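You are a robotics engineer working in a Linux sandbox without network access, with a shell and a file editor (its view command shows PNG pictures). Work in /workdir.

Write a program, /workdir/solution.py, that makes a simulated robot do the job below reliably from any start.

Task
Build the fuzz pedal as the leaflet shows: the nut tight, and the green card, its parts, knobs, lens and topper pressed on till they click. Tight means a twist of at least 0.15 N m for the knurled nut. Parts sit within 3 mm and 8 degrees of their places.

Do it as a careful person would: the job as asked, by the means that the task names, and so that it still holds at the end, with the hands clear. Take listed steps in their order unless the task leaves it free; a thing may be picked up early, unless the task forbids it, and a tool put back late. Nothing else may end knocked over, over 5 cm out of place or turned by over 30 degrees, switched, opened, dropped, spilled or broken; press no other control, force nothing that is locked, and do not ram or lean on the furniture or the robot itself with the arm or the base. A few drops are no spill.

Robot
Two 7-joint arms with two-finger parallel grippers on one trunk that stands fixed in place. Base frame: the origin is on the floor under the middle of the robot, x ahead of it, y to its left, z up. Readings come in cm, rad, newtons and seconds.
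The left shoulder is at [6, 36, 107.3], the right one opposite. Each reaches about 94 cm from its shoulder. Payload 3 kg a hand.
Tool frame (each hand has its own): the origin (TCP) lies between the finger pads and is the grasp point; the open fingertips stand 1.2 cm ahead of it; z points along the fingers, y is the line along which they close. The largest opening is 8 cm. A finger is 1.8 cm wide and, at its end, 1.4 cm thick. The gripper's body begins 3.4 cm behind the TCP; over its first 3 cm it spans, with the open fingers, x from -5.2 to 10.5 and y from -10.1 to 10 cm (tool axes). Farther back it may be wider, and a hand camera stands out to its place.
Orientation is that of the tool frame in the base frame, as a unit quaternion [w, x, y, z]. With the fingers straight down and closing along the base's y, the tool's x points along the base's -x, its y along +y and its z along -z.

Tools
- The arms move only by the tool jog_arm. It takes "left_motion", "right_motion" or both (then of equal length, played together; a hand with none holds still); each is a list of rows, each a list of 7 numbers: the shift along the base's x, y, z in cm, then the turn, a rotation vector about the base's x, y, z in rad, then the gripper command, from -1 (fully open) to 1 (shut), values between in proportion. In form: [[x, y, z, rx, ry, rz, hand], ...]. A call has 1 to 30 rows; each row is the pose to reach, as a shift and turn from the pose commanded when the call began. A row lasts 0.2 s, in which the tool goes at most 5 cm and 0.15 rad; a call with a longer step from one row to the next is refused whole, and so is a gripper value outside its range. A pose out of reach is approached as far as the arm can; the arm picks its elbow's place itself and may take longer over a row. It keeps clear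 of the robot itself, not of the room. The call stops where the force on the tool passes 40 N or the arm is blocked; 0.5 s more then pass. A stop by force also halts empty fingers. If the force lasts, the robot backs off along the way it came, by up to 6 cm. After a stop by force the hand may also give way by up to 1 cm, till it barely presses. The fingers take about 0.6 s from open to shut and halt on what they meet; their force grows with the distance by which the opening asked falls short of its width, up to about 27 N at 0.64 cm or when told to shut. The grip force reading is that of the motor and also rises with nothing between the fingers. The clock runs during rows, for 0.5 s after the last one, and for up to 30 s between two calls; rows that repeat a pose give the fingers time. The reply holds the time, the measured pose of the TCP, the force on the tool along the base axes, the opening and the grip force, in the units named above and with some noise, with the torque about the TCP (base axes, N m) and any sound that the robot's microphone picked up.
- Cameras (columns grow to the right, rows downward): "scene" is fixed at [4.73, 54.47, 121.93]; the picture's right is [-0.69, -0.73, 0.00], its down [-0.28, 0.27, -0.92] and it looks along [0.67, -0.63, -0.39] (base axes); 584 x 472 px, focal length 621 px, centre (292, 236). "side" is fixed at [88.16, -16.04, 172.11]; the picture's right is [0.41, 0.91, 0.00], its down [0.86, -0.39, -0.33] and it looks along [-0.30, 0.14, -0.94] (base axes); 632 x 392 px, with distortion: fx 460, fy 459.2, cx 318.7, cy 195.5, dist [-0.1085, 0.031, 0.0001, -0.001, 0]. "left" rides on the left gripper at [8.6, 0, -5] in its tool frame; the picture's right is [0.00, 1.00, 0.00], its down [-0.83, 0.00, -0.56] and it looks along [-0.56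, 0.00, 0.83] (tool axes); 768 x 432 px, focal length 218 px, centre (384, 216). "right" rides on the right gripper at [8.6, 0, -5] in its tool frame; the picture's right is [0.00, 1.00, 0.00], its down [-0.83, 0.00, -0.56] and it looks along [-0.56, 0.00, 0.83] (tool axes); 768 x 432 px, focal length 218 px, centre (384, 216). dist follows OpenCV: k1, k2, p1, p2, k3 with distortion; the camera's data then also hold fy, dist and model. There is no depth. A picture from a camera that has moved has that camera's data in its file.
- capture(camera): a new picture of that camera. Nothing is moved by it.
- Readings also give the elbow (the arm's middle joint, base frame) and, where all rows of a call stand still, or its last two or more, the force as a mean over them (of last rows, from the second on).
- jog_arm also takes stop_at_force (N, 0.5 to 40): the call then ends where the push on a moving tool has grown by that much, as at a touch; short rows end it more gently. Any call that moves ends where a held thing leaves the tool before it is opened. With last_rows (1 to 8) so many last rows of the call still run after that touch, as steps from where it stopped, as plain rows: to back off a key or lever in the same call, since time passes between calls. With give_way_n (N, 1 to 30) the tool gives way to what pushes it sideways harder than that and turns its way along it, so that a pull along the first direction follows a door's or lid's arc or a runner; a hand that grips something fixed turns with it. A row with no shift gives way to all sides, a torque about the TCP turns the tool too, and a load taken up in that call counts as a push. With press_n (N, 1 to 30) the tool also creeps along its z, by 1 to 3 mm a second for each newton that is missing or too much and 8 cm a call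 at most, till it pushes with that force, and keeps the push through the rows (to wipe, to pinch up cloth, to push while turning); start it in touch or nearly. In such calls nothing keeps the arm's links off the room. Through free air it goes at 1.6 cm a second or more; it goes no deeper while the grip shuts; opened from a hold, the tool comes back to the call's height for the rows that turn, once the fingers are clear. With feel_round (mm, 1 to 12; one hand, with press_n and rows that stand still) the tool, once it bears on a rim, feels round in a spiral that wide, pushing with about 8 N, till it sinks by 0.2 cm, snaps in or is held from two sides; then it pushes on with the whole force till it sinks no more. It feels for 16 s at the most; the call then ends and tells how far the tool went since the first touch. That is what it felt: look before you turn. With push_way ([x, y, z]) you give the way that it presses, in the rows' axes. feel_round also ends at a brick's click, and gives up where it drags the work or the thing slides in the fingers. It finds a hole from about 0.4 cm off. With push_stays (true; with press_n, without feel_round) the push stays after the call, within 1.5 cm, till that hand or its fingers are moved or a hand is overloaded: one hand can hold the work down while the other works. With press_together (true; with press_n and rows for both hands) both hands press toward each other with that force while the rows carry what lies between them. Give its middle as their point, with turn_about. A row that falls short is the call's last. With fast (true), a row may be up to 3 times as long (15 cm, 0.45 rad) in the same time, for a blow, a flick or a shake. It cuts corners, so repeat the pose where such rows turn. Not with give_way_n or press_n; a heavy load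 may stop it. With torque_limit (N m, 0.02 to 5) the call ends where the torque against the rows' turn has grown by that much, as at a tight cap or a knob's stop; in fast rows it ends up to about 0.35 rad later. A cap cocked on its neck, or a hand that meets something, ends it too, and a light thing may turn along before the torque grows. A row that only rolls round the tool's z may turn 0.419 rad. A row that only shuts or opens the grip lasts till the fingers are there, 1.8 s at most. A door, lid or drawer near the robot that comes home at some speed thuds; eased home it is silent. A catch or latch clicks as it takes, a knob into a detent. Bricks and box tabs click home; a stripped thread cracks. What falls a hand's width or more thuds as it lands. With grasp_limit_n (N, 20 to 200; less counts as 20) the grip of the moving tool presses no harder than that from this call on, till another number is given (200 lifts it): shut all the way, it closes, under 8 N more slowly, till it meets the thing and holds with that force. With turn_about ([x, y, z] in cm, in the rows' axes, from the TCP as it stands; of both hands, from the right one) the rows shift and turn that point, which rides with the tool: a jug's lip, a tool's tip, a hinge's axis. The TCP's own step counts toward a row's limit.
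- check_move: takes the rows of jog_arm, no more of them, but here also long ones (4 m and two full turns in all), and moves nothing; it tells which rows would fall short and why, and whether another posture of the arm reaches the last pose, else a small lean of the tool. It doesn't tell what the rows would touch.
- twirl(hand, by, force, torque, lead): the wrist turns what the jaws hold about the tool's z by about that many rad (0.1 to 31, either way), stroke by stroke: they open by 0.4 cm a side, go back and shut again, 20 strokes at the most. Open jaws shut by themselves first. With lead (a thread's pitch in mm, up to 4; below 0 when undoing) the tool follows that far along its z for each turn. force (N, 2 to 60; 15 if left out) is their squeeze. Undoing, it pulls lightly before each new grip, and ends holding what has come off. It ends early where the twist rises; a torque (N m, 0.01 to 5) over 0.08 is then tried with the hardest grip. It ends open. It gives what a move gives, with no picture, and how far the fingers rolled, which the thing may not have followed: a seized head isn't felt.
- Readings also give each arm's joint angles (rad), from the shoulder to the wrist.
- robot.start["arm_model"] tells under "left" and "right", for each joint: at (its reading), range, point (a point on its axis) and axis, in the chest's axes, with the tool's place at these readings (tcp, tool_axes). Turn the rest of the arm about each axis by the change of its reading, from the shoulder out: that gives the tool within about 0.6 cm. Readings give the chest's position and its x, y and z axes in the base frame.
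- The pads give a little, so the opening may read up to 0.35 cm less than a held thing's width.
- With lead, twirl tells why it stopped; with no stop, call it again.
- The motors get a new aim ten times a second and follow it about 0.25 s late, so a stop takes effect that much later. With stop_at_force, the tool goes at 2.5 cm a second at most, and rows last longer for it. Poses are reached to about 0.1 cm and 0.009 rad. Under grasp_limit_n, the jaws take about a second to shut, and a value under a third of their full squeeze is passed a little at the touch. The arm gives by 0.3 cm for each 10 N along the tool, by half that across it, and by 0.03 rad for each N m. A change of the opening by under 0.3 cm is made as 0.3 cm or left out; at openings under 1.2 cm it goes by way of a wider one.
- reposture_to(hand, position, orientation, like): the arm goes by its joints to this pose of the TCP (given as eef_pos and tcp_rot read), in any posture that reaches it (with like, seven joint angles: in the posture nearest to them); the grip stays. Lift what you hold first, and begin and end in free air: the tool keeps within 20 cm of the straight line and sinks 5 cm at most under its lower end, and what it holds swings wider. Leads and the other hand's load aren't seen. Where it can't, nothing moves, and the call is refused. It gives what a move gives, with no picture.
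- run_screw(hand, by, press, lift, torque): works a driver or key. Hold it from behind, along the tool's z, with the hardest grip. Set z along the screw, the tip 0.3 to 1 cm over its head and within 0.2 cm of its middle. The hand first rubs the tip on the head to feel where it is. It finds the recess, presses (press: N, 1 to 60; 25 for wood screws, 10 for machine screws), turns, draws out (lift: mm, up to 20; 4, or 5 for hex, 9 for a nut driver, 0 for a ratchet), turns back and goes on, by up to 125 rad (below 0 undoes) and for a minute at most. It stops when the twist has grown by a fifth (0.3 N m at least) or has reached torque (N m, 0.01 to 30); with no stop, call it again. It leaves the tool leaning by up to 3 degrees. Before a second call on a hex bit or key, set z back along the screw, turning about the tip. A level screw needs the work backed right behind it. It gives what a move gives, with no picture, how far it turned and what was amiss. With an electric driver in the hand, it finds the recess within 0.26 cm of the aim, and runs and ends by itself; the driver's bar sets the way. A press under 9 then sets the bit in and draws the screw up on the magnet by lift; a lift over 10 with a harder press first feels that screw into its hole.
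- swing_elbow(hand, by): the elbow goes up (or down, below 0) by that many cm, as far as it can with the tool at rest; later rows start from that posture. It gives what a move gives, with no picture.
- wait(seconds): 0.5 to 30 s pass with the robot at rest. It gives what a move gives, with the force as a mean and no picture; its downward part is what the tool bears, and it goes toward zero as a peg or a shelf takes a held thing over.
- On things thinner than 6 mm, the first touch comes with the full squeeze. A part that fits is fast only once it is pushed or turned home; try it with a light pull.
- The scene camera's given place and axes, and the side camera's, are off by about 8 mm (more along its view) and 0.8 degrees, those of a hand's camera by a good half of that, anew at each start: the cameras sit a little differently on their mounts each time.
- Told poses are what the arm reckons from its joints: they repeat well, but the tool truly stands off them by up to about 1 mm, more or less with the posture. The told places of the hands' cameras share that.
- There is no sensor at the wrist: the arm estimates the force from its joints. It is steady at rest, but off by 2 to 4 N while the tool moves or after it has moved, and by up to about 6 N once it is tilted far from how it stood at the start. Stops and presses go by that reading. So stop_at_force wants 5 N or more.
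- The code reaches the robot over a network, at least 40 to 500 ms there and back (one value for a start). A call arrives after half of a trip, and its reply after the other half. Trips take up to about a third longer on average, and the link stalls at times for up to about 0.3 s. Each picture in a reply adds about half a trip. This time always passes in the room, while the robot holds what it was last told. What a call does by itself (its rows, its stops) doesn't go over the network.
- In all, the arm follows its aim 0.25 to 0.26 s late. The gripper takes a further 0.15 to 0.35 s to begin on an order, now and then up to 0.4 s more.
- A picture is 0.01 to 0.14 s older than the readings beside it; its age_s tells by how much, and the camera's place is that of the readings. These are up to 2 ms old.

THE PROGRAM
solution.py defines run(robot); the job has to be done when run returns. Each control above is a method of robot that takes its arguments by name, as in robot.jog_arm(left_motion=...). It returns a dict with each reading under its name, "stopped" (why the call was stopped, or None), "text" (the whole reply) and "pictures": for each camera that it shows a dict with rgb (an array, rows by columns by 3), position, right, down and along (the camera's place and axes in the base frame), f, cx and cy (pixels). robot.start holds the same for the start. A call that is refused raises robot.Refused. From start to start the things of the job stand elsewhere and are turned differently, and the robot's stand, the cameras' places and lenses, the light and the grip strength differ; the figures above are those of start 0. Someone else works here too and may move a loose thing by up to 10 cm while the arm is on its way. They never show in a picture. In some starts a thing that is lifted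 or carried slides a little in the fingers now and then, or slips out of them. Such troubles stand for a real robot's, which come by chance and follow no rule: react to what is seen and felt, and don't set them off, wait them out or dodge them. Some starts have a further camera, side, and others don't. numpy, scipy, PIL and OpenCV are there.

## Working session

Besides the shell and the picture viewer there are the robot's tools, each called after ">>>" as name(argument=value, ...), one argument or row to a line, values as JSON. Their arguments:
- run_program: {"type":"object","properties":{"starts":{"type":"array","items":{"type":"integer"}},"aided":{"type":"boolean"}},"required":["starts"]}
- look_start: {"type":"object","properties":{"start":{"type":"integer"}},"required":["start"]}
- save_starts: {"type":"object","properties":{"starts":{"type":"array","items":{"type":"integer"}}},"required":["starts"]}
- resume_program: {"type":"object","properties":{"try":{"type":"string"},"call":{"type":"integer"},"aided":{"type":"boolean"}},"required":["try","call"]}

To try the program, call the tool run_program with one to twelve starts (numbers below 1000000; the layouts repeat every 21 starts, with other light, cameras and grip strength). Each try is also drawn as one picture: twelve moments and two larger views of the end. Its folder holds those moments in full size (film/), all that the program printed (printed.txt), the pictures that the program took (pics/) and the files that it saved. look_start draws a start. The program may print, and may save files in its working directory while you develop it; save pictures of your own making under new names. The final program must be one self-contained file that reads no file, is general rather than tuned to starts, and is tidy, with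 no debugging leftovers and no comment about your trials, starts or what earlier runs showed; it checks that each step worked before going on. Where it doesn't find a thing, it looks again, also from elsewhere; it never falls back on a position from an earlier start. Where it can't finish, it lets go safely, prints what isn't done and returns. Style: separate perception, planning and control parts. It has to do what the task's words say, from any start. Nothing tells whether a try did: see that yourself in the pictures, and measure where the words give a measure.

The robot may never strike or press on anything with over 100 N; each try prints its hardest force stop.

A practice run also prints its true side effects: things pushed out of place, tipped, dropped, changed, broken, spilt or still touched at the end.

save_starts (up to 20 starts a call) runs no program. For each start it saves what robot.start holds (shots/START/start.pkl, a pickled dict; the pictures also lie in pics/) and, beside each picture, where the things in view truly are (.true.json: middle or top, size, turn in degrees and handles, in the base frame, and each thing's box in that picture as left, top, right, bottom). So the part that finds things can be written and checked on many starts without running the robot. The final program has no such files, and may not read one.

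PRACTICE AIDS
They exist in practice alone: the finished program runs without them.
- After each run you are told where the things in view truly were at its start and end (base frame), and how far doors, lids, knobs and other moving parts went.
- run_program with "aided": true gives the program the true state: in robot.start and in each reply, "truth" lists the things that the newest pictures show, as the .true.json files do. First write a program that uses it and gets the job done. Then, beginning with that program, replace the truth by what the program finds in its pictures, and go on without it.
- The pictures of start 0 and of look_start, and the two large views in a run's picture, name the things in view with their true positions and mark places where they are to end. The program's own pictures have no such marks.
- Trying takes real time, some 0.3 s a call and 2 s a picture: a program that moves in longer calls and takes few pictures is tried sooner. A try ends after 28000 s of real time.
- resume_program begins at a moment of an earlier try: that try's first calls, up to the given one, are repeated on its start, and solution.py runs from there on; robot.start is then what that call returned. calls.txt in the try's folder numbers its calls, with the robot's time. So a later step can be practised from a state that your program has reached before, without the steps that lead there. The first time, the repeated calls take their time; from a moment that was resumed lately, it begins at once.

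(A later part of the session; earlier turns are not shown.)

```bash
cd /workdir && cat src/65_moves.py src/60_room.py
```

```text
PAD_HALF, PAD_FROM, PAD_TO, PAD_AIM = 0.87, -0.55, 1.15, 0.45
LEVEL_PITCHES = (0, -10, 10, -20, 20, -27, -32)
OFFSETS = (0, -0.1, 0.1, -0.2, 0.2, -0.35, 0.35, -0.5, 0.5, -0.75, 0.75)
STEEP_PITCHES = (-32, -25, -15, 35, 45, 51)
ALL_PITCHES = LEVEL_PITCHES + STEEP_PITCHES[3:]
NUT_STROKE = 110  # a longer one would bring the fingers against the lamp


def closing_yaws(thing, square):
    """Yaws at which the hand may close on a part, each with the angle by which the pads miss its faces."""
    kind, rot = thing.kind, thing.pose.rot
    if kind.round and abs(rot[2, 2]) > 0.99:
        return [(wrap(kind.keyed * thing.pose.yaw + yaw), 0.0) for yaw in range(0, 360, 15)]
    normals = [rot[:, 2], unit(np.cross(rot[:, 2], Z))] if kind.round else list(rot.T)
    normals = [normal for normal in normals if abs(normal[2]) < 0.6]
    yaws = [heading(normal) + side for normal in normals for side in (-90, 90)]
    yaws += [] if square else [thing.pose.yaw + yaw for yaw in range(-180, 180, 15)]
    return [(wrap(yaw), min(90 - abs(angle_between(tool_axes(yaw)[:, 1], normal) - 90) for normal in normals))
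            for yaw in yaws]


class Grip:
    """A way to take a part; contacts holds, for each pad, the points of the part that it may meet."""

    def __init__(self, thing, aim, width, opening, contacts, price):
        self.thing, self.aim, self.contacts, self.price = thing, aim, contacts, price
        self.width, self.opening = width, opening
        self.release = max(width + 0.45, 1.3)
        tool = tool_pose(aim)
        self.held = tool.inverse() @ thing.pose
        self.depth = min(np.min([PAD_HALF - np.abs(x), PAD_TO - z, z - PAD_FROM], axis=0).max()
                         for x, _, z in (tool.local(points).T for points in contacts))
        off_middle = np.linalg.norm(self.held.pos - PAD_AIM * Z)
        self.cost = price + 4 * max(0, 0.6 - self.depth) + 0.6 * off_middle if self.depth > 0.12 else np.inf

    def higher(self, by):
        if by <= 0:
            return self
        return Grip(self.thing, raised(self.aim, by), self.width, self.opening, self.contacts, self.price)

    def putting(self, middle, yaw, pitch):
        """The aim that brings the part's middle to a point."""
        return np.array([*(middle - tool_axes(yaw, pitch) @ self.held.pos), yaw, pitch])


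class Move:
    """Taking a part and putting it on a seat, or else on the mat; outcome is where it should then be."""

    def __init__(self, cost, side, grip, pick, put, outcome, seat=None):
        self.cost, self.side, self.grip, self.pick, self.put = cost, side, grip, pick, put
        self.outcome, self.seat = outcome, seat

    def resembles(self, other):
        return self.side == other.side and np.all(np.abs(self.pick - other.pick) < [0.6, 0.6, 0.25, 10, 6])


class Planner:
    """Finds the moves that bring a loose part on toward its seat."""

    EASY = 3.0

    def __init__(self, bench, thing, seat, side):
        self.room, self.pedal, self.thing, self.seat = Room(bench, thing), bench.pedal, thing, seat
        self.changes = {other: 0.0 if other == side else 0.4 for other in SHOULDERS}

    def moves(self):
        """The best first: on to the seat or a step toward upright, unless shifting the part first does better."""
        direct = self.onward(self.thing)[:20]
        best = direct[0].cost if direct else np.inf
        yield from (move for move in direct if move.cost < self.EASY)
        later = [(move.cost, move) for move in direct if move.cost >= self.EASY]
        for move in self.shifts():
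            after = min((step.cost for step in self.onward(Thing(self.thing.kind, move.outcome))), default=np.inf)
            if after < min(best - 1, self.EASY):
                yield move
            else:
                later.append((after + 1, move))
        yield from (move for _, move in sorted(later, key=lambda pair: pair[0]))

    def onward(self, thing):
        kind, rot = thing.kind, thing.pose.rot
        if degrees_apart(rot, levelled(kind, rot)) > (4 if kind.large else 7):
            return []
        return self.fits(thing) if kind.uprightness(rot) > 0.9 else self.quarter_turns(thing)

    def grips(self, thing, pitches, offsets, square=True):
        """The grips for which there is room, with the pads shifted along the hand's heading by each of the offsets."""
        skin = thing.pose(thing.kind.skin)
        for yaw, missed in closing_yaws(thing, square):
            across, ahead = skin @ tool_axes(yaw)[:, 1], -tool_axes(yaw)[:, 0]
            width, give = np.ptp(across), 0.3 if thing.kind.name == "cover" else 0.06
            contacts = skin[across > across.max() - give], skin[across < across.min() + give]
            for pitch, offset in product(pitches, offsets) if width < 7 else ():
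                aim = np.array([*(thing.pose.pos + offset * ahead - PAD_AIM * tool_axes(yaw, pitch)[:, 2]), yaw, pitch])
                grip = self.best_grip(thing, aim, width, contacts, missed / 20)
                if grip and grip.cost < np.inf:
                    yield grip

    def best_grip(self, thing, aim, width, contacts, extra):
        """The best grip straight above an aim: deep ones cost least, but may need tight margins or a narrow opening."""
        options, lowest = [], thing.kind.radius + 1.0
        for opening, narrow in ((min(width + 1.1, 8), 0), (max(width + 0.6, 1.3), 0.4)):
            for floor, price in zip(self.room.floors(aim, width, opening), Room.PRICES):
                if (lift := max(0, floor - aim[2])) < lowest - 0.04:
                    options.append(Grip(thing, raised(aim, lift), width, opening, contacts, price + narrow + extra))
                    lowest = lift
            if lowest == 0 or options and options[0].cost < 0.8:
                break
        return min(options, key=lambda grip: grip.cost, default=None)

    def handle_grips(self, thing):
        """The grips on a part's handle that keep the hand off the rest of the part."""
        kind, place = thing.kind.handle
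        for grip in self.grips(Thing(kind, thing.pose @ place), ALL_PITCHES, OFFSETS):
            hand = tool_pose(grip.aim)(np.vstack([finger_sweep(grip.width + 0.3, grip.opening), BODY_SKIN]))
            above = thing.pose.local(grip.aim[:3] + 40 * Z)
            if not thing.kind.shape.hides(above, thing.pose.local(hand - 0.2 * Z), 0.1).any():
                yield Grip(thing, grip.aim, grip.width, grip.opening, grip.contacts, grip.price)

    def arms(self, aim):
        return [(side, wound, cost + change) for side, change in self.changes.items()
                for wound, cost in windings(side, aim)]

    def fits(self, thing):
        """Moves that put an upright part on its seat. The hand leans only where that pays."""
        offsets, moves = (0, -0.3, 0.3) if thing.kind.round else OFFSETS, []
        for pitch in LEVEL_PITCHES:
            lean, best = 0.06 * abs(pitch), min((move.cost for move in moves), default=np.inf)
            for grip in self.grips(thing, [pitch], offsets) if lean < best + 0.5 else ():
                if grip.cost + lean < best + 0.5 and self.arms(grip.aim):
                    moves += self.seatings(grip, lean)
                    best = min((move.cost for move in moves), default=np.inf)
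        return sorted(moves, key=lambda move: move.cost)

    def seatings(self, grip, cost):
        thing, (yaw, pitch) = grip.thing, grip.aim[3:]
        target = self.pedal @ self.seat.pose(self.seat.release)
        if thing.kind.round and not thing.kind.keyed:
            yaws = target.yaw + np.arange(0, 360, 15)
        else:
            yaws = yaw - thing.pose.yaw + target.yaw + np.array([0] if thing.kind.keyed else [0, 180])
        for put_yaw in yaws:
            put = grip.putting(target.pos, put_yaw, pitch)
            lifts = np.maximum(self.room.floors(put, grip.width, grip.release) - put[2], 0)
            price, lift = min((grip.higher(lift).cost + price, lift) for lift, price in zip(lifts, Room.PRICES))
            final, outcome = grip.higher(lift), Pose(target.pos, spin(put_yaw - yaw) @ thing.pose.rot)
            for side, pick, effort in self.arms(final.aim) if price < np.inf else ():
                for end, more in windings(side, raised(put, lift)):
                    total = cost + price + effort + more + 0.002 * abs(end[3] - pick[3])
                    yield Move(total, side, final, pick, end, outcome, self.seat)

    def quarter_turns(self, thing):
        """Moves that tip a part by a quarter turn toward upright and leave it on the mat."""
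        kind, rot, options = thing.kind, levelled(thing.kind, thing.pose.rot), []
        for grip in self.grips(thing, STEEP_PITCHES, np.arange(-10, 11) * 0.1):
            yaw, pitch = grip.aim[3:]
            after = spin(90 if pitch < 0 else -90, tool_axes(yaw)[:, 1]) @ rot
            if kind.uprightness(after) > kind.uprightness(rot) + 0.5:
                options += [(grip, other, after) for other in STEEP_PITCHES if other * pitch < 0]
        return sorted(self.set_downs(thing, options, 3), key=lambda move: move.cost)

    def shifts(self):
        """Moves that leave the part level on a free piece of the mat."""
        thing, options = self.thing, []
        after = levelled(thing.kind, thing.pose.rot)
        lean = Rotation.from_matrix(after @ thing.pose.rot.T).as_rotvec(degrees=True)
        grips = self.handle_grips(thing) if thing.kind.handle else self.grips(thing, ALL_PITCHES, OFFSETS, square=False)
        for grip in grips:
            yaw, pitch = grip.aim[3:]
            grip.cost += 0.02 * abs(pitch)
            levelling = round(pitch + lean @ tool_axes(yaw)[:, 1])
            options.append((grip, float(np.clip(levelling, min(ALL_PITCHES), max(ALL_PITCHES))), after))
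        return self.set_downs(thing, options, 10)

    def set_downs(self, thing, options, choices):
        """Moves on to the mat. Each option holds a grip, the pitch at the release and the part's turn after it."""
        kind, ranked, tried = thing.kind, [], set()
        for grip, pitch, after in options:
            tool = tool_axes(grip.aim[3], pitch)
            rot = tool @ grip.held.rot
            height, resting = (-(kind.skin @ r[2]).min() for r in (rot, after))
            hand_low = -(np.vstack([FINGER_SKIN, BODY_SKIN]) @ tool[2]).min()
            drop = max(0, hand_low + Room.GAP - height + (tool @ grip.held.pos)[2])
            tipping = np.degrees(np.arctan2(np.ptp(kind.skin @ after.T @ spin(grip.aim[3])[:, 0]) / 2, resting))
            unsteady = degrees_apart(rot, after) / tipping
            if drop < 0.3 and unsteady < (0.9 if kind.large else 0.6):
                cost = grip.cost + 3 * drop + 2 * unsteady
                ranked += [(cost + effort, side, pick, grip, pitch, after, height + drop, resting)
                           for side, pick, effort in self.arms(grip.aim)]
        for cost, side, pick, grip, pitch, after, height, resting in sorted(ranked, key=lambda option: option[0]):
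            if (key := (side, round(pick[3]), pick[4] < 0)) in tried or len(tried) > 5:
                continue
            tried.add(key)
            spots = self.spots(side, grip, pick[3], pitch, height, after)
            for more, spot, put in islice(spots, max(2, choices // len(tried))):
                yield Move(cost + more, side, grip, pick, put, Pose(spot + resting * Z, spin(put[3] - pick[3]) @ after))

    def clearings(self, kind, after):
        """Spots where a part may be laid, the room to spare round each, and the turns that the part may be given."""
        room = self.room
        spots = room.mat([(x, y, 0) for x in np.arange(-7.5, 7, 1.5) for y in np.arange(-30, 31, 1.5)])
        if not kind.large:
            return spots, room.others.at(spots, room.elbow_room) - kind.radius, range(-180, 181, 30)
        turns = wrap(room.mat.yaw - heading(after[:, 0]), 180) + np.array([-180, 0, 180])
        if kind.name == "card":
            return room.mat([RAILS]), np.array([3.2]), turns
        return spots, room.others.at(spots[:, None] + kind.skin @ room.mat.rot.T, room.elbow_room).min(1), turns

    def spots(self, side, grip, yaw, pitch, height, after):
        """Spots where the hand can let go of a part, the roomiest and nearest first."""
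        room, thing = self.room, grip.thing
        spots, spare, turns = self.clearings(thing.kind, after)
        costs = (0.3 * np.maximum(3.2 - spare, 0) + 0.01 * np.linalg.norm(spots - thing.pose.pos, axis=1)
                 + 0.01 * np.linalg.norm(spots - self.pedal([-6, 0, 0]), axis=1))
        options = [(costs[i] + 0.002 * abs(by), spots[i], by) for i in np.flatnonzero(spare > 0.3) for by in turns]
        offered = [(thing.pose.pos, 0)] if pitch == grip.aim[4] == 0 else []
        for cost, spot, by in sorted(options, key=lambda option: option[0]):
            put = grip.putting(spot + (height + 0.01) * Z, yaw + by, pitch)
            if any(by == other and np.linalg.norm(spot - place) < 5 for place, other in offered):
                continue
            if (effort := strain(side, put)) < 0.8 and room.price(put, grip.width, min(grip.release + 0.4, 8)) == 0:
                offered.append((spot, by))
                yield cost + effort, spot, put


def in_the_way(bench, thing, seat, side):
    """The loose parts without which there would be room to take another one; the smallest first."""
    def distance(other):
        return np.linalg.norm(other.pose(other.kind.skin) - thing.pose.pos, axis=1).min()

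    for other in sorted(bench.loose, key=lambda other: distance(other) + other.kind.radius):
        if other is not thing and distance(other) < thing.kind.radius + 8:
            without = copy(bench)
            without.loose = [part for part in bench.loose if part is not other]
            if next(Planner(without, thing, seat, side).moves(), None):
                yield other


def ranked_arms(options, hand, change):
    """Arms and aims, the best first, from aims with their costs; change is the cost of taking the other arm."""
    ranked = [(cost + effort + (0.002 * abs(wound[3] - hand.aim[3]) if side == hand.side else change), side, wound)
              for cost, aim in options if cost < np.inf for side in SHOULDERS for wound, effort in windings(side, aim)]
    return [option[1:] for option in sorted(ranked, key=lambda option: option[0])]


def plan_looks(bench, thing, earlier, hand, height):
    """Arms and aims from which a hand camera sees a part well, and from a new side; the best first."""
    room, target, kind, options = Room(bench), thing.pose.pos, thing.kind, []
    telling = thing.pose.rot[:, 2] if kind.name in READERS and abs(thing.pose.tilt - 90) < 20 else Z
    for yaw, pitch, back in product(range(-180, 180, 30), (25, 5, -15), (2.0, 5.0, 8.0)):
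        rot = tool_axes(yaw, pitch)
        aim = np.array([*(target + back * tool_axes(yaw)[:, 0] + height * Z - rot @ CAMERA_MOUNT.pos), yaw, pitch])
        aim[2] = max(aim[2], room.floors(aim, 8)[0] + 1.0, room.safe + FINGERTIP)
        eye = tool_pose(aim)(CAMERA_MOUNT.pos)
        ray = target - eye
        if 5 < angle_between(ray, rot[:, 2]) < 46 and ray @ rot[:, 0] < 0:
            hidden = any(shape.hides(pose.local(eye), pose.local([target + 0.5 * Z]))[0]
                         for shape, pose in bench.large_solids(kind))
            cost = 0.2 * np.linalg.norm(ray) + 2.5 * (1 - abs(unit(ray) @ telling)) + 2 * hidden
            cost += sum(2.5 * np.exp(-(angle_between(ray, target - view.eye.pos) / 35) ** 2) for view in earlier)
            options.append((cost, aim))
    return room, ranked_arms(options, hand, 0.7)


def plan_presses(bench, thing, seat, hand):
    """Arms and aims at which the fingertips bear on a seated part, once it is home, and on nothing else."""
    room, options = Room(bench, thing), []
    spot, opening = thing.kind.press
    top = (bench.pedal @ seat.pose(seat.home))(spot)
    for yaw, shift in product(range(0, 360, 180 if opening else 30), grid(0 if opening else 0.6, 0.15)):
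        aim = np.array([*(top + bench.pedal.rot @ shift + FINGERTIP * Z), bench.pedal.yaw + yaw, 0])
        options.append((room.price(aim, opening) + 1.5 * np.linalg.norm(shift), aim))
    return ranked_arms(options, hand, 0.5)


def plan_twirls(bench, seat, hand):
    """Arms and aims from which the fingers can give a nut a stroke, and stay just above the washer."""
    middle, options = bench.pedal([*seat.place, seat.home + 0.15 + FINGERTIP]), []
    for side, yaw in product(SHOULDERS, (NUT_STROKE / 2, NUT_STROKE / 2 + 180)):
        for aim, cost in windings(side, np.array([*middle, bench.pedal.yaw + yaw, 0])):
            options.append((cost + strain(side, aim - [0, 0, 0, NUT_STROKE, 0]) + 0.5 * (side != hand.side), side, aim))
    return [option[1:] for option in sorted(options, key=lambda option: option[0]) if option[0] < np.inf]
# ---------------------------------------------------------------------------
# Planning. An aim is a pose of the hand: x, y, z, yaw and pitch.
# ---------------------------------------------------------------------------

def tool_pose(aim):
    return Pose(aim[:3], tool_axes(*aim[3:]))


def raised(aim, by):
    return aim + [0, 0, by, 0, 0]


def forward_lean(aim):
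    return max(tool_axes(*aim[3:])[0, 2], 0)


def upright(aim):
    """The aim with the hand level; if it leaned forward, it is drawn back under the wrist."""
    return aim * [1, 1, 1, 1, 0] + [WRIST * forward_lean(aim), 0, 0, 0, 0]


def steps_along(way, shift, degrees):
    """Aims along a way, its first one left out, that lie no more than a shift and a turn apart."""
    aims = []
    for a, b in zip(way, way[1:]):
        count = np.ceil(max(np.linalg.norm(b[:3] - a[:3]) / shift, np.linalg.norm(b[3:] - a[3:]) / degrees, 1))
        aims += list(np.linspace(a, b, int(count) + 1)[1:])
    return aims


def strain(side, aim):
    """How hard an aim is on an arm: nought in the middle of its range, infinite beyond its ends."""
    axis = tool_axes(*aim[3:])[:, 2]
    wrist = aim[:3] + WRIST * axis - SHOULDERS[side]
    along = wrist @ axis
    stretch = np.hypot(np.linalg.norm(wrist - along * axis) - 8.8, along)
    twist = abs(aim[3] - heading(aim[:3] - SHOULDERS[side]) - (18 if side == "right" else -18)) / 148
    if stretch > 70.5 or twist > 1:
        return np.inf
    wrist -= 8.8 * unit(wrist - along * axis)
    out = np.linalg.norm(wrist[:2])
    forearm = np.arctan2(-wrist[2], out) + np.arccos((stretch ** 2 + 478) / (78.6 * stretch)) + 0.21
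    bent_back = np.degrees(forearm - np.arctan2(-axis[2], axis[:2] @ wrist[:2] / out))
    return np.inf if bent_back > 26 else max(0.0, stretch - 66) / 5 + twist ** 4 + max(0.0, bent_back - 5) / 25


def windings(side, aim):
    """The aim with each yaw, a full turn apart, at which the arm reaches it; and the strain."""
    aims = [np.array([*aim[:3], yaw, aim[4]]) for yaw in wrap(aim[3]) + np.array([-360, 0, 360]) if abs(yaw) < 230]
    return [(aim, cost) for aim in aims if (cost := strain(side, aim)) < np.inf]


@lru_cache(maxsize=64)
def finger_sweep(*openings):
    return np.vstack([points for opening in openings for points in both_fingers(FINGER_SKIN, opening)])


class Room:
    """The space that is free for the hand. The fingers may reach into the one part that is being handled."""

    FINGER_MARGINS, BODY_MARGINS, PRICES = (0.28, 0.16, 0.04), (0.8, 0.4, 0.2), (0.0, 0.4, 1.2)
    GAP = 0.1

    def __init__(self, bench, thing=None):
        self.mat, self.known = bench.mat, {}
        area = self.mat([5, 0, 0]), np.array([21, 52])
        self.fine = bench.relief(bench.solids(but=thing), *area, 0.04)
        self.others = bench.relief(bench.solids(but=thing), *area, 0.2)
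        self.coarse = bench.relief(bench.solids(), *area, 0.2)
        self.for_fingers = [self.fine.widened(margin) for margin in self.FINGER_MARGINS]
        self.for_body = [self.coarse.widened(margin) for margin in self.BODY_MARGINS]
        self.safe = MAT_Z + (6.5 if any(bench.missing(kind) for kind in KINDS.values() if kind.large) else 2.8)
        self.leaflet = LEAFLET_X[0]
        if thing:  # the leaflet does not stand where the part lies
            x, y, _ = self.mat.local(thing.pose(thing.kind.skin)).T
            self.leaflet = np.clip(x.max() + 0.2, *LEAFLET_X) if y.mean() < LEAFLET_Y[1] else LEAFLET_X[0]

    def backdrop(self, points):
        """A bound on the height of the leaflet, which leans back, and of the things at the far side of the desk."""
        x, y, _ = self.mat.local(points).T
        foot = np.select([(y > LEAFLET_Y[0]) & (y < LEAFLET_Y[1]), y > DESK_Y], [self.leaflet, LEAFLET_X[1]], DESK_X)
        return TABLE_Z + np.clip(2.75 * (x - foot), 0, 30)

    def floors(self, aim, *openings):
        """For each width of margin, the lowest height of the aim at which the hand is clear at these openings."""
        key = (*np.round(aim[:2], 2), round(wrap(aim[3]), 1), round(aim[4], 1), *np.round(openings, 2))
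            tool = Pose([*aim[:2], 0], tool_axes(*aim[3:]))
            fingers, body = tool(finger_sweep(*key[4:])), tool(BODY_SKIN)
            floors = np.maximum(self.fine.lifts(fingers, self.for_fingers), self.coarse.lifts(body, self.for_body))
            both = np.vstack([fingers[::2], body])
            if self.mat.local(both)[:, 0].max() > LEAFLET_X[0] - 0.5:
                floors = np.maximum(floors, [(self.backdrop(both + margin * self.mat.rot[:, 0]) - both[:, 2]).max()
                                             for margin in self.FINGER_MARGINS])
            self.known[key] = floors + self.GAP

    def price(self, aim, *openings):
        """What the tightness of an aim costs; infinite if the hand has no room."""
        floors = self.floors(aim, *openings)
        return next((price for price, floor in zip(self.PRICES, floors) if floor < aim[2] + 1e-3), np.inf)

    def route(self, start, end, opening, load=()):
        """A way between two aims that leads over everything, with a load given as points in the tool's frame.

        A hand that leans forward is levelled for a long way, on which its wrist could flip over.
        """
        points = np.vstack([finger_sweep(round(opening, 1))[::3], BODY_SKIN, np.reshape(load, (-1, 3))])
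        heights, ways = np.maximum(self.others.widened(1.0), MAT_Z + 1.2 if len(load) else self.safe + 1.0), []
        direct = [start] + steps_along([start, end], 5.0, 20.0)
        levelling = len(direct) > 2 and max(map(forward_lean, direct)) > 0.2
        forward = np.append(self.mat.rot[:, 0], [0, 0])
        for limit in (np.inf, 2.0, -5.0):  # drawing back first lets the hand turn away from the leaflet
            drawn = [aim - forward * max(self.mat.local(aim[:3])[0] - limit, 0) for aim in (start, end)]
            way, cruise = [start, drawn[0], *(map(upright, drawn) if levelling else ()), drawn[1], end], 0.0
            for aim in [start] + steps_along(way, 1.2, 5.0):
                swept = Pose([*aim[:2], 0], tool_axes(*aim[3:]))(points)
                under = np.maximum(self.others.at(swept, heights), self.backdrop(swept + 0.3 * self.mat.rot[:, 0]))
                cruise = max(cruise, (under - swept[:, 2]).max() + 1.0)
            way = [start] + [raised(aim, max(0, cruise - aim[2])) for aim in way] + [end]
            length = np.linalg.norm(np.diff(np.array(way)[:, :3], axis=0), axis=1).sum()
            ways.append((length + 2 * cruise, [b for a, b in zip(way, way[1:]) if np.abs(b - a).max() > 1e-6] or [end]))
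        return min(ways, key=lambda way: way[0])[1]

    @cached_property
    def elbow_room(self):
        """For each cell, how far it lies from anything that is not bare mat."""
        bare = np.abs(self.others.heights - MAT_Z) < 0.05
        return cv2.distanceTransform(bare.astype(np.uint8), cv2.DIST_L2, 5) * self.others.cell
```

View /workdir/runs/039_start136/film.png

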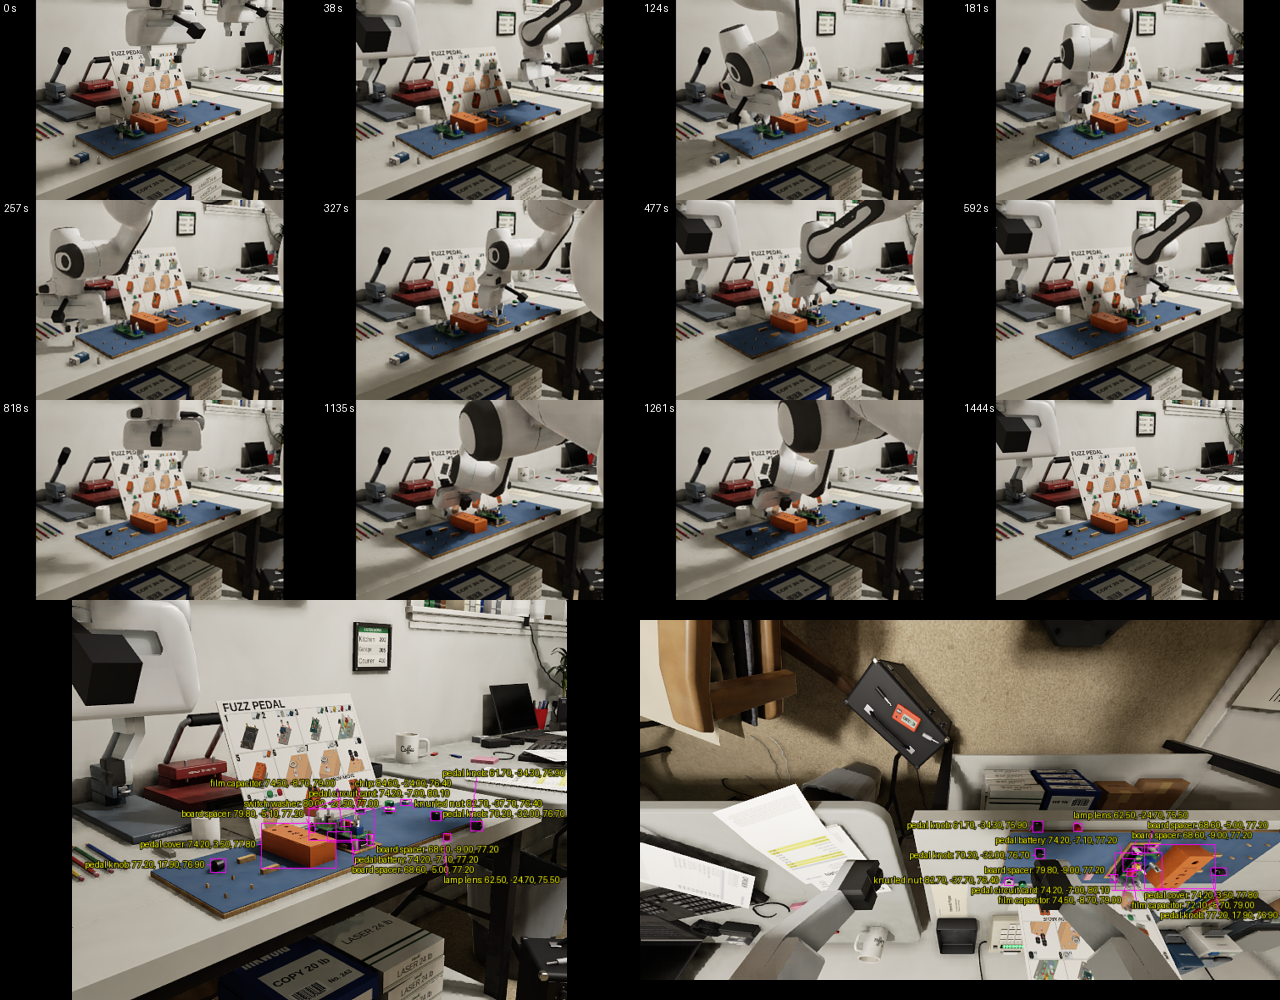

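```bash
cd /workdir && ls runs/039_start136/pics | sed -n '1,254p' | tr '\n' ' ' | cut -c1-3000; echo; sed -n '330,345p' runs/039_start136/calls.txt | cut -c1-220; cat dev/src.py | head -80; cat dev/replay_survey.py
```

```text
000_left.json 000_left.png 000_right.json 000_right.png 000_scene.json 000_scene.png 000_side.json 000_side.png 003_left.json 003_left.png 004_right.json 004_right.png 009_left.json 009_left.png 013_left.json 013_left.png 016_left.json 016_left.png 021_left.json 021_left.png 024_left.json 024_left.png 028_left.json 028_left.png 033_right.json 033_right.png 036_right.json 036_right.png 040_right.json 040_right.png 044_right.json 044_right.png 048_right.json 048_right.png 051_right.json 051_right.png 056_left.json 056_left.png 064_left.json 064_left.png 072_left.json 072_left.png 084_right.json 084_right.png 089_right.json 089_right.png 095_left.json 095_left.png 102_left.json 102_left.png 109_left.json 109_left.png 121_right.json 121_right.png 125_right.json 125_right.png 130_left.json 130_left.png 135_left.json 135_left.png 141_left.json 141_left.png 150_left.json 150_left.png 155_left.json 155_left.png 158_left.json 158_left.png 163_left.json 163_left.png 169_left.json 169_left.png 178_left.json 178_left.png 182_left.json 182_left.png 185_left.json 185_left.png 189_left.json 189_left.png 194_left.json 194_left.png 201_left.json 201_left.png 212_right.json 212_right.png 216_right.json 216_right.png 220_left.json 220_left.png 225_left.json 225_left.png 230_left.json 230_left.png 239_right.json 239_right.png 243_right.json 243_right.png 252_right.json 252_right.png 257_right.json 257_right.png 269_right.json 269_right.png 274_right.json 274_right.png 279_right.json 279_right.png 288_right.json 288_right.png 292_right.json 292_right.png 301_right.json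 301_right.png 306_right.json 306_right.png 318_right.json 318_right.png 323_right.json 323_right.png 328_right.json 328_right.png 337_right.json 337_right.png 341_right.json 341_right.png 349_right.json 349_right.png 353_right.json 353_right.png 358_left.json 358_left.png 362_left.json 362_left.png 376_left.json 376_left.png 380_left.json 380_left.png 383_left.json 383_left.png 386_left.json 386_left.png 389_left.json 389_left.png 399_left.json 399_left.png 402_left.json 402_left.png 405_left.json 405_left.png 415_left.json 415_left.png 418_left.json 418_left.png 421_left.json 421_left.png 430_left.json 430_left.png 440_left.json 440_left.png 443_left.json 443_left.png 446_left.json 446_left.png 455_left.json 455_left.png 458_left.json 458_left.png 468_left.json 468_left.png 477_left.json 477_left.png 480_left.json 480_left.png 490_left.json 490_left.png 493_left.json 493_left.png 496_left.json 496_left.png 506_left.json 506_left.png 515_left.json 515_left.png 518_left.json 518_left.png 521_left.json 521_left.png 531_left.json 531_left.png 534_left.json 534_left.png 537_left.json 537_left.png 546_left.json 546_left.png 549_left.json 549_left.png 559_left.json 559_left.png 568_left.json 568_left.png 571_left.json 571_left.png 580_left.json 580_left.png 584_left.json 584_left.png 587_left.json 587_left.png 596_left.json 596_left.png 599_left.json 599_left.png 602_left.json 602_left.png 612_left.json 612_

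330 687.8 s jog_arm
331 689.2 s jog_arm
332 690.9 s jog_arm
333 694.6 s jog_arm
334 699.4 s reposture_to
335 699.5 s check_move
336 703.5 s jog_arm
337 703.6 s capture
338 704.1 s check_move
339 709.1 s jog_arm
340 710.3 s jog_arm
341 710.4 s capture
342 710.9 s check_move
343 715.0 s jog_arm
344 715.1 s capture
345 718.2 s check_move
import glob,pickle,sys,time
for _f in sorted(glob.glob('/workdir/src/*.py')): exec(compile(open(_f).read(),_f,'exec'))
np.set_printoptions(suppress=True,precision=3,linewidth=170)
RUNS=sorted(glob.glob('/workdir/runs/01[78]*/log.pkl'))
def draw(view,items,centre,half=60,k=4,gamma=0.8):
    u,v=view.project(np.array(centre,float)); u,v=int(u)-half,int(v)-half
    a=cv2.copyMakeBorder(view.raw,400,400,400,400,cv2.BORDER_CONSTANT); u=int(np.clip(u,-400,768+400-2*half)); v=int(np.clip(v,-400,432+400-2*half))
    a=a[v+400:v+400+2*half,u+400:u+400+2*half,::-1]
    a=cv2.resize((255*(a/255.)**gamma).astype(np.uint8),None,fx=k,fy=k,interpolation=cv2.INTER_CUBIC)
    for shape,pose,*col in items:
        p,_=visible_samples(shape,pose,view)
        for q in (view.project(p)-[u,v]+.5)*k-.5: cv2.circle(a,tuple((q*16).astype(int).tolist()),18,col[0] if col else (255,0,255),-1,cv2.LINE_AA,4)
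    return a[::-1,::-1].copy()
def sheet(ims,cols,out='/workdir/tmp/a.png'):
    ims=list(ims)
    while len(ims)%cols: ims.append(ims[0]*0)
    cv2.imwrite(out,np.vstack([np.hstack(ims[i:i+cols]) for i in range(0,len(ims),cols)]))
def label(a,t,y=14): cv2.putText(a,t,(3,y),0,0.45,(0,0,0),3); cv2.putText(a,t,(3,y),0,0.45,(0,255,255),1); return a
def told(p):
    u,_,vt=np.linalg.svd(np.column_stack([p['right'],p['down'],p['along']])); return Pose(p['position'],u@vt)
def load(f):
    MT=pickle.load(open('/workdir/tmp/mounts.pkl','rb'))
    log,T,m=pickle.load(open(f,'rb')); C={}
    for s in ('left','right'): C[s]=Camera(); C[s].mount=Pose(*MT[f,s])
    V=[View(p,C[p['side']],told(p)@CAMERA_MOUNT.inverse(),p['width']) for p in log]
    for v,p in zip(V,log): v.tag,v.side,v.at=p['tag'],p['side'],p['at']
    for s in C: balance_colours(C[s],[v for v in V if v.side==s and v.tag in('over','survey')])
    return V,T,m
def ortho(view,c,z,hx,hy,ppc=40,gamma=0.7,ticks=True):
    xs=c[0]+hx-(np.arange(int(2*hx*ppc))+.5)/ppc; ys=c[1]+hy-(np.arange(int(2*hy*ppc))+.5)/ppc
    P=np.stack(np.broadcast_arrays(xs[:,None],ys[None,:],np.float64(z)),-1)
    a=cv2.remap(view.raw,*view.project(P).astype(np.float32).transpose(2,0,1),cv2.INTER_CUBIC)[...,::-1]
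    a=np.ascontiguousarray((255*(a/255.)**gamma).astype(np.uint8))
    if ticks:
        for i in range(-int(hx),int(hx)+1):
            for j in range(-int(hy),int(hy)+1):
                cv2.circle(a,(int((hy-j)*ppc),int((hx-i)*ppc)),2 if i==j==0 else 1,(255,0,255),-1)
    return a
def pic(path,camera=None,opening=8,hand=None,mount=None):
    import json
    p=json.load(open(path[:-4]+'.json')); p['rgb']=cv2.imread(path)[...,::-1].copy()
    return View(p,camera or Camera(),Pose(*hand) if hand else told(p)@(mount or CAMERA_MOUNT).inverse(),opening)
def run_views(run):
    """call number -> View, of a traced run"""
    run='/workdir/runs/'+run
    vs=pickle.load(open(run+'/views.pkl','rb')); d=pickle.load(open(run+'/state_0.pkl','rb')); C={}; M={}
    for s,(m,g,*_) in d['hands'].items(): C[s]=Camera(); C[s].mount=Pose(*m); C[s].gain=g
    if len(vs[0])==3:
        st=pickle.load(open('/workdir/shots/%s/start.pkl'%run.split('start')[1],'rb'))
        for s in C:
            w,x,y,z=st[s+'_tcp_rot']; M[s]=Pose((Pose(st[s+'_eef_pos'],Rotation.from_quat([x,y,z,w]).as_matrix()).inverse()@told(st['pictures'][s])).pos,CAMERA_MOUNT.rot)
    fs=sorted([f for f in glob.glob(run+'/pics/*.png') if f.endswith(('left.png','right.png')) and not f.split('/')[-1].startswith('000')],key=lambda f:int(f.split('/')[-1].split('_')[0]))
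    class L(dict):
        def __missing__(s,n):
            i=[v[0] for v in vs].index(n); v=vs[i]; s[n]=pic(fs[i],C[v[1]],v[2],v[3] if len(v)>3 else None,M.get(v[1])); s[n].n=n; s[n].side=v[1]; s[n].truth=v[4] if len(v)>4 else None; return s[n]
    V=L(); V.list=[v[0] for v in vs]; V.files=fs; V.run=run; return V
def run_bench(run,k):
    d=pickle.load(open(f'/workdir/runs/{run}/state_{k}.pkl','rb')); b=Bench(Pose(*d['mat'])); b.pedal=Pose(*d['pedal']); b.n=d['n']
    b.loose,b.fitted=([Thing(KINDS[n],Pose(*p),s) for n,p,s in d[k]] for k in('loose','fitted')); return b
def bench_at(run,n):
    bs=[run_bench(run,int(f.split('_')[-1][:-4])) for f in glob.glob(f'/workdir/runs/{run}/state_[0-9]*.pkl')]
    return max((b for b in bs if b.n<=n),key=lambda b:b.n)
# python3 dev/replay_survey.py 033_start107 : runs Job.survey on a run's saved pictures
exec(open('/workdir/dev/src.py').read())
import os,json
def survey_pics(run):
    d=f'/workdir/runs/{run}'
    fs=sorted([f for f in glob.glob(d+'/pics/*.png') if f.endswith(('left.png','right.png')) and not f.split('/')[-1].startswith('000')],key=lambda f:int(f.split('/')[-1].split('_')[0]))
    if os.path.exists(d+'/views.pkl') and len((vs:=pickle.load(open(d+'/views.pkl','rb')))[0])>3:
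        n=pickle.load(open(d+'/state_0.pkl','rb'))['n']
        return [(v[1],f,v[2],Pose(*v[3])) for v,f in zip(vs,fs) if v[0]<=n]
    st=pickle.load(open('/workdir/shots/%s/start.pkl'%run.split('start')[1],'rb')); out=[]; M={}
    for s in SHOULDERS:
        w,x,y,z=st[s+'_tcp_rot']; M[s]=Pose(st[s+'_eef_pos'],Rotation.from_quat([x,y,z,w]).as_matrix()).inverse()@told(st['pictures'][s])
    for f in fs[:14]:
        s=f.split('_')[-1][:-4]; k=sum(o[0]==s for o in out); out.append((s,f,8.0 if k<4 else 3.0,told(json.load(open(f[:-4]+'.json')))@M[s].inverse()))
    return out
def replay(run,stock=True):
    job=object.__new__(Job); todo=survey_pics(run); job.seen=[]
    class H:
        def __init__(s,side): s.side,s.camera=side,Camera()
        def travel(s,*a): pass
        def look(s):
            x=next(x for x in todo if x[0]==s.side); todo.remove(x); v=pic(x[1],s.camera,x[2],(x[3].pos,x[3].rot)); job.seen.append(v); return v
    job.hands={s:H(s) for s in SHOULDERS}; job.park=lambda h:None; job.under_way=None
    job.sweep=lambda side:[job.hands[side].look() for x in list(todo) if x[0]==side]
    old=Bench.sightings
    if not stock: Bench.sightings=lambda *a:[]
    job.survey(); Bench.sightings=old; return job
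if __name__=='__main__':
    for name in ('calibrate_mount','find_mat','fit'):
        def w(f,name):
            def g(*a,**k):
                r=f(*a,**k)
                if name=='calibrate_mount': print(name,round(r,2),a[0].mount.pos-CAMERA_MOUNT.pos)
                elif name=='find_mat' or a[0] is MAT: print(name,r[0].pos,round(r[0].yaw,2),round(r[1],2))
                return r
            return g
        globals()[name]=w(globals()[name],name)
    lp=Bench.locate_pedal
    def _lp(b,*a): r=lp(b,*a); print('pedal',b.pedal.pos,round(b.pedal.yaw,2),round(r,2)); return r
    Bench.locate_pedal=_lp
    job=replay(sys.argv[1],len(sys.argv)>2)
    for s,h in job.hands.items(): print(s,h.camera.mount.pos-CAMERA_MOUNT.pos,degrees_apart(h.camera.mount.rot,CAMERA_MOUNT.rot))
    for t in job.bench.loose: print(t.kind.name,t.pose.pos,round(t.pose.yaw),round(t.pose.tilt),round(t.score,2))
```

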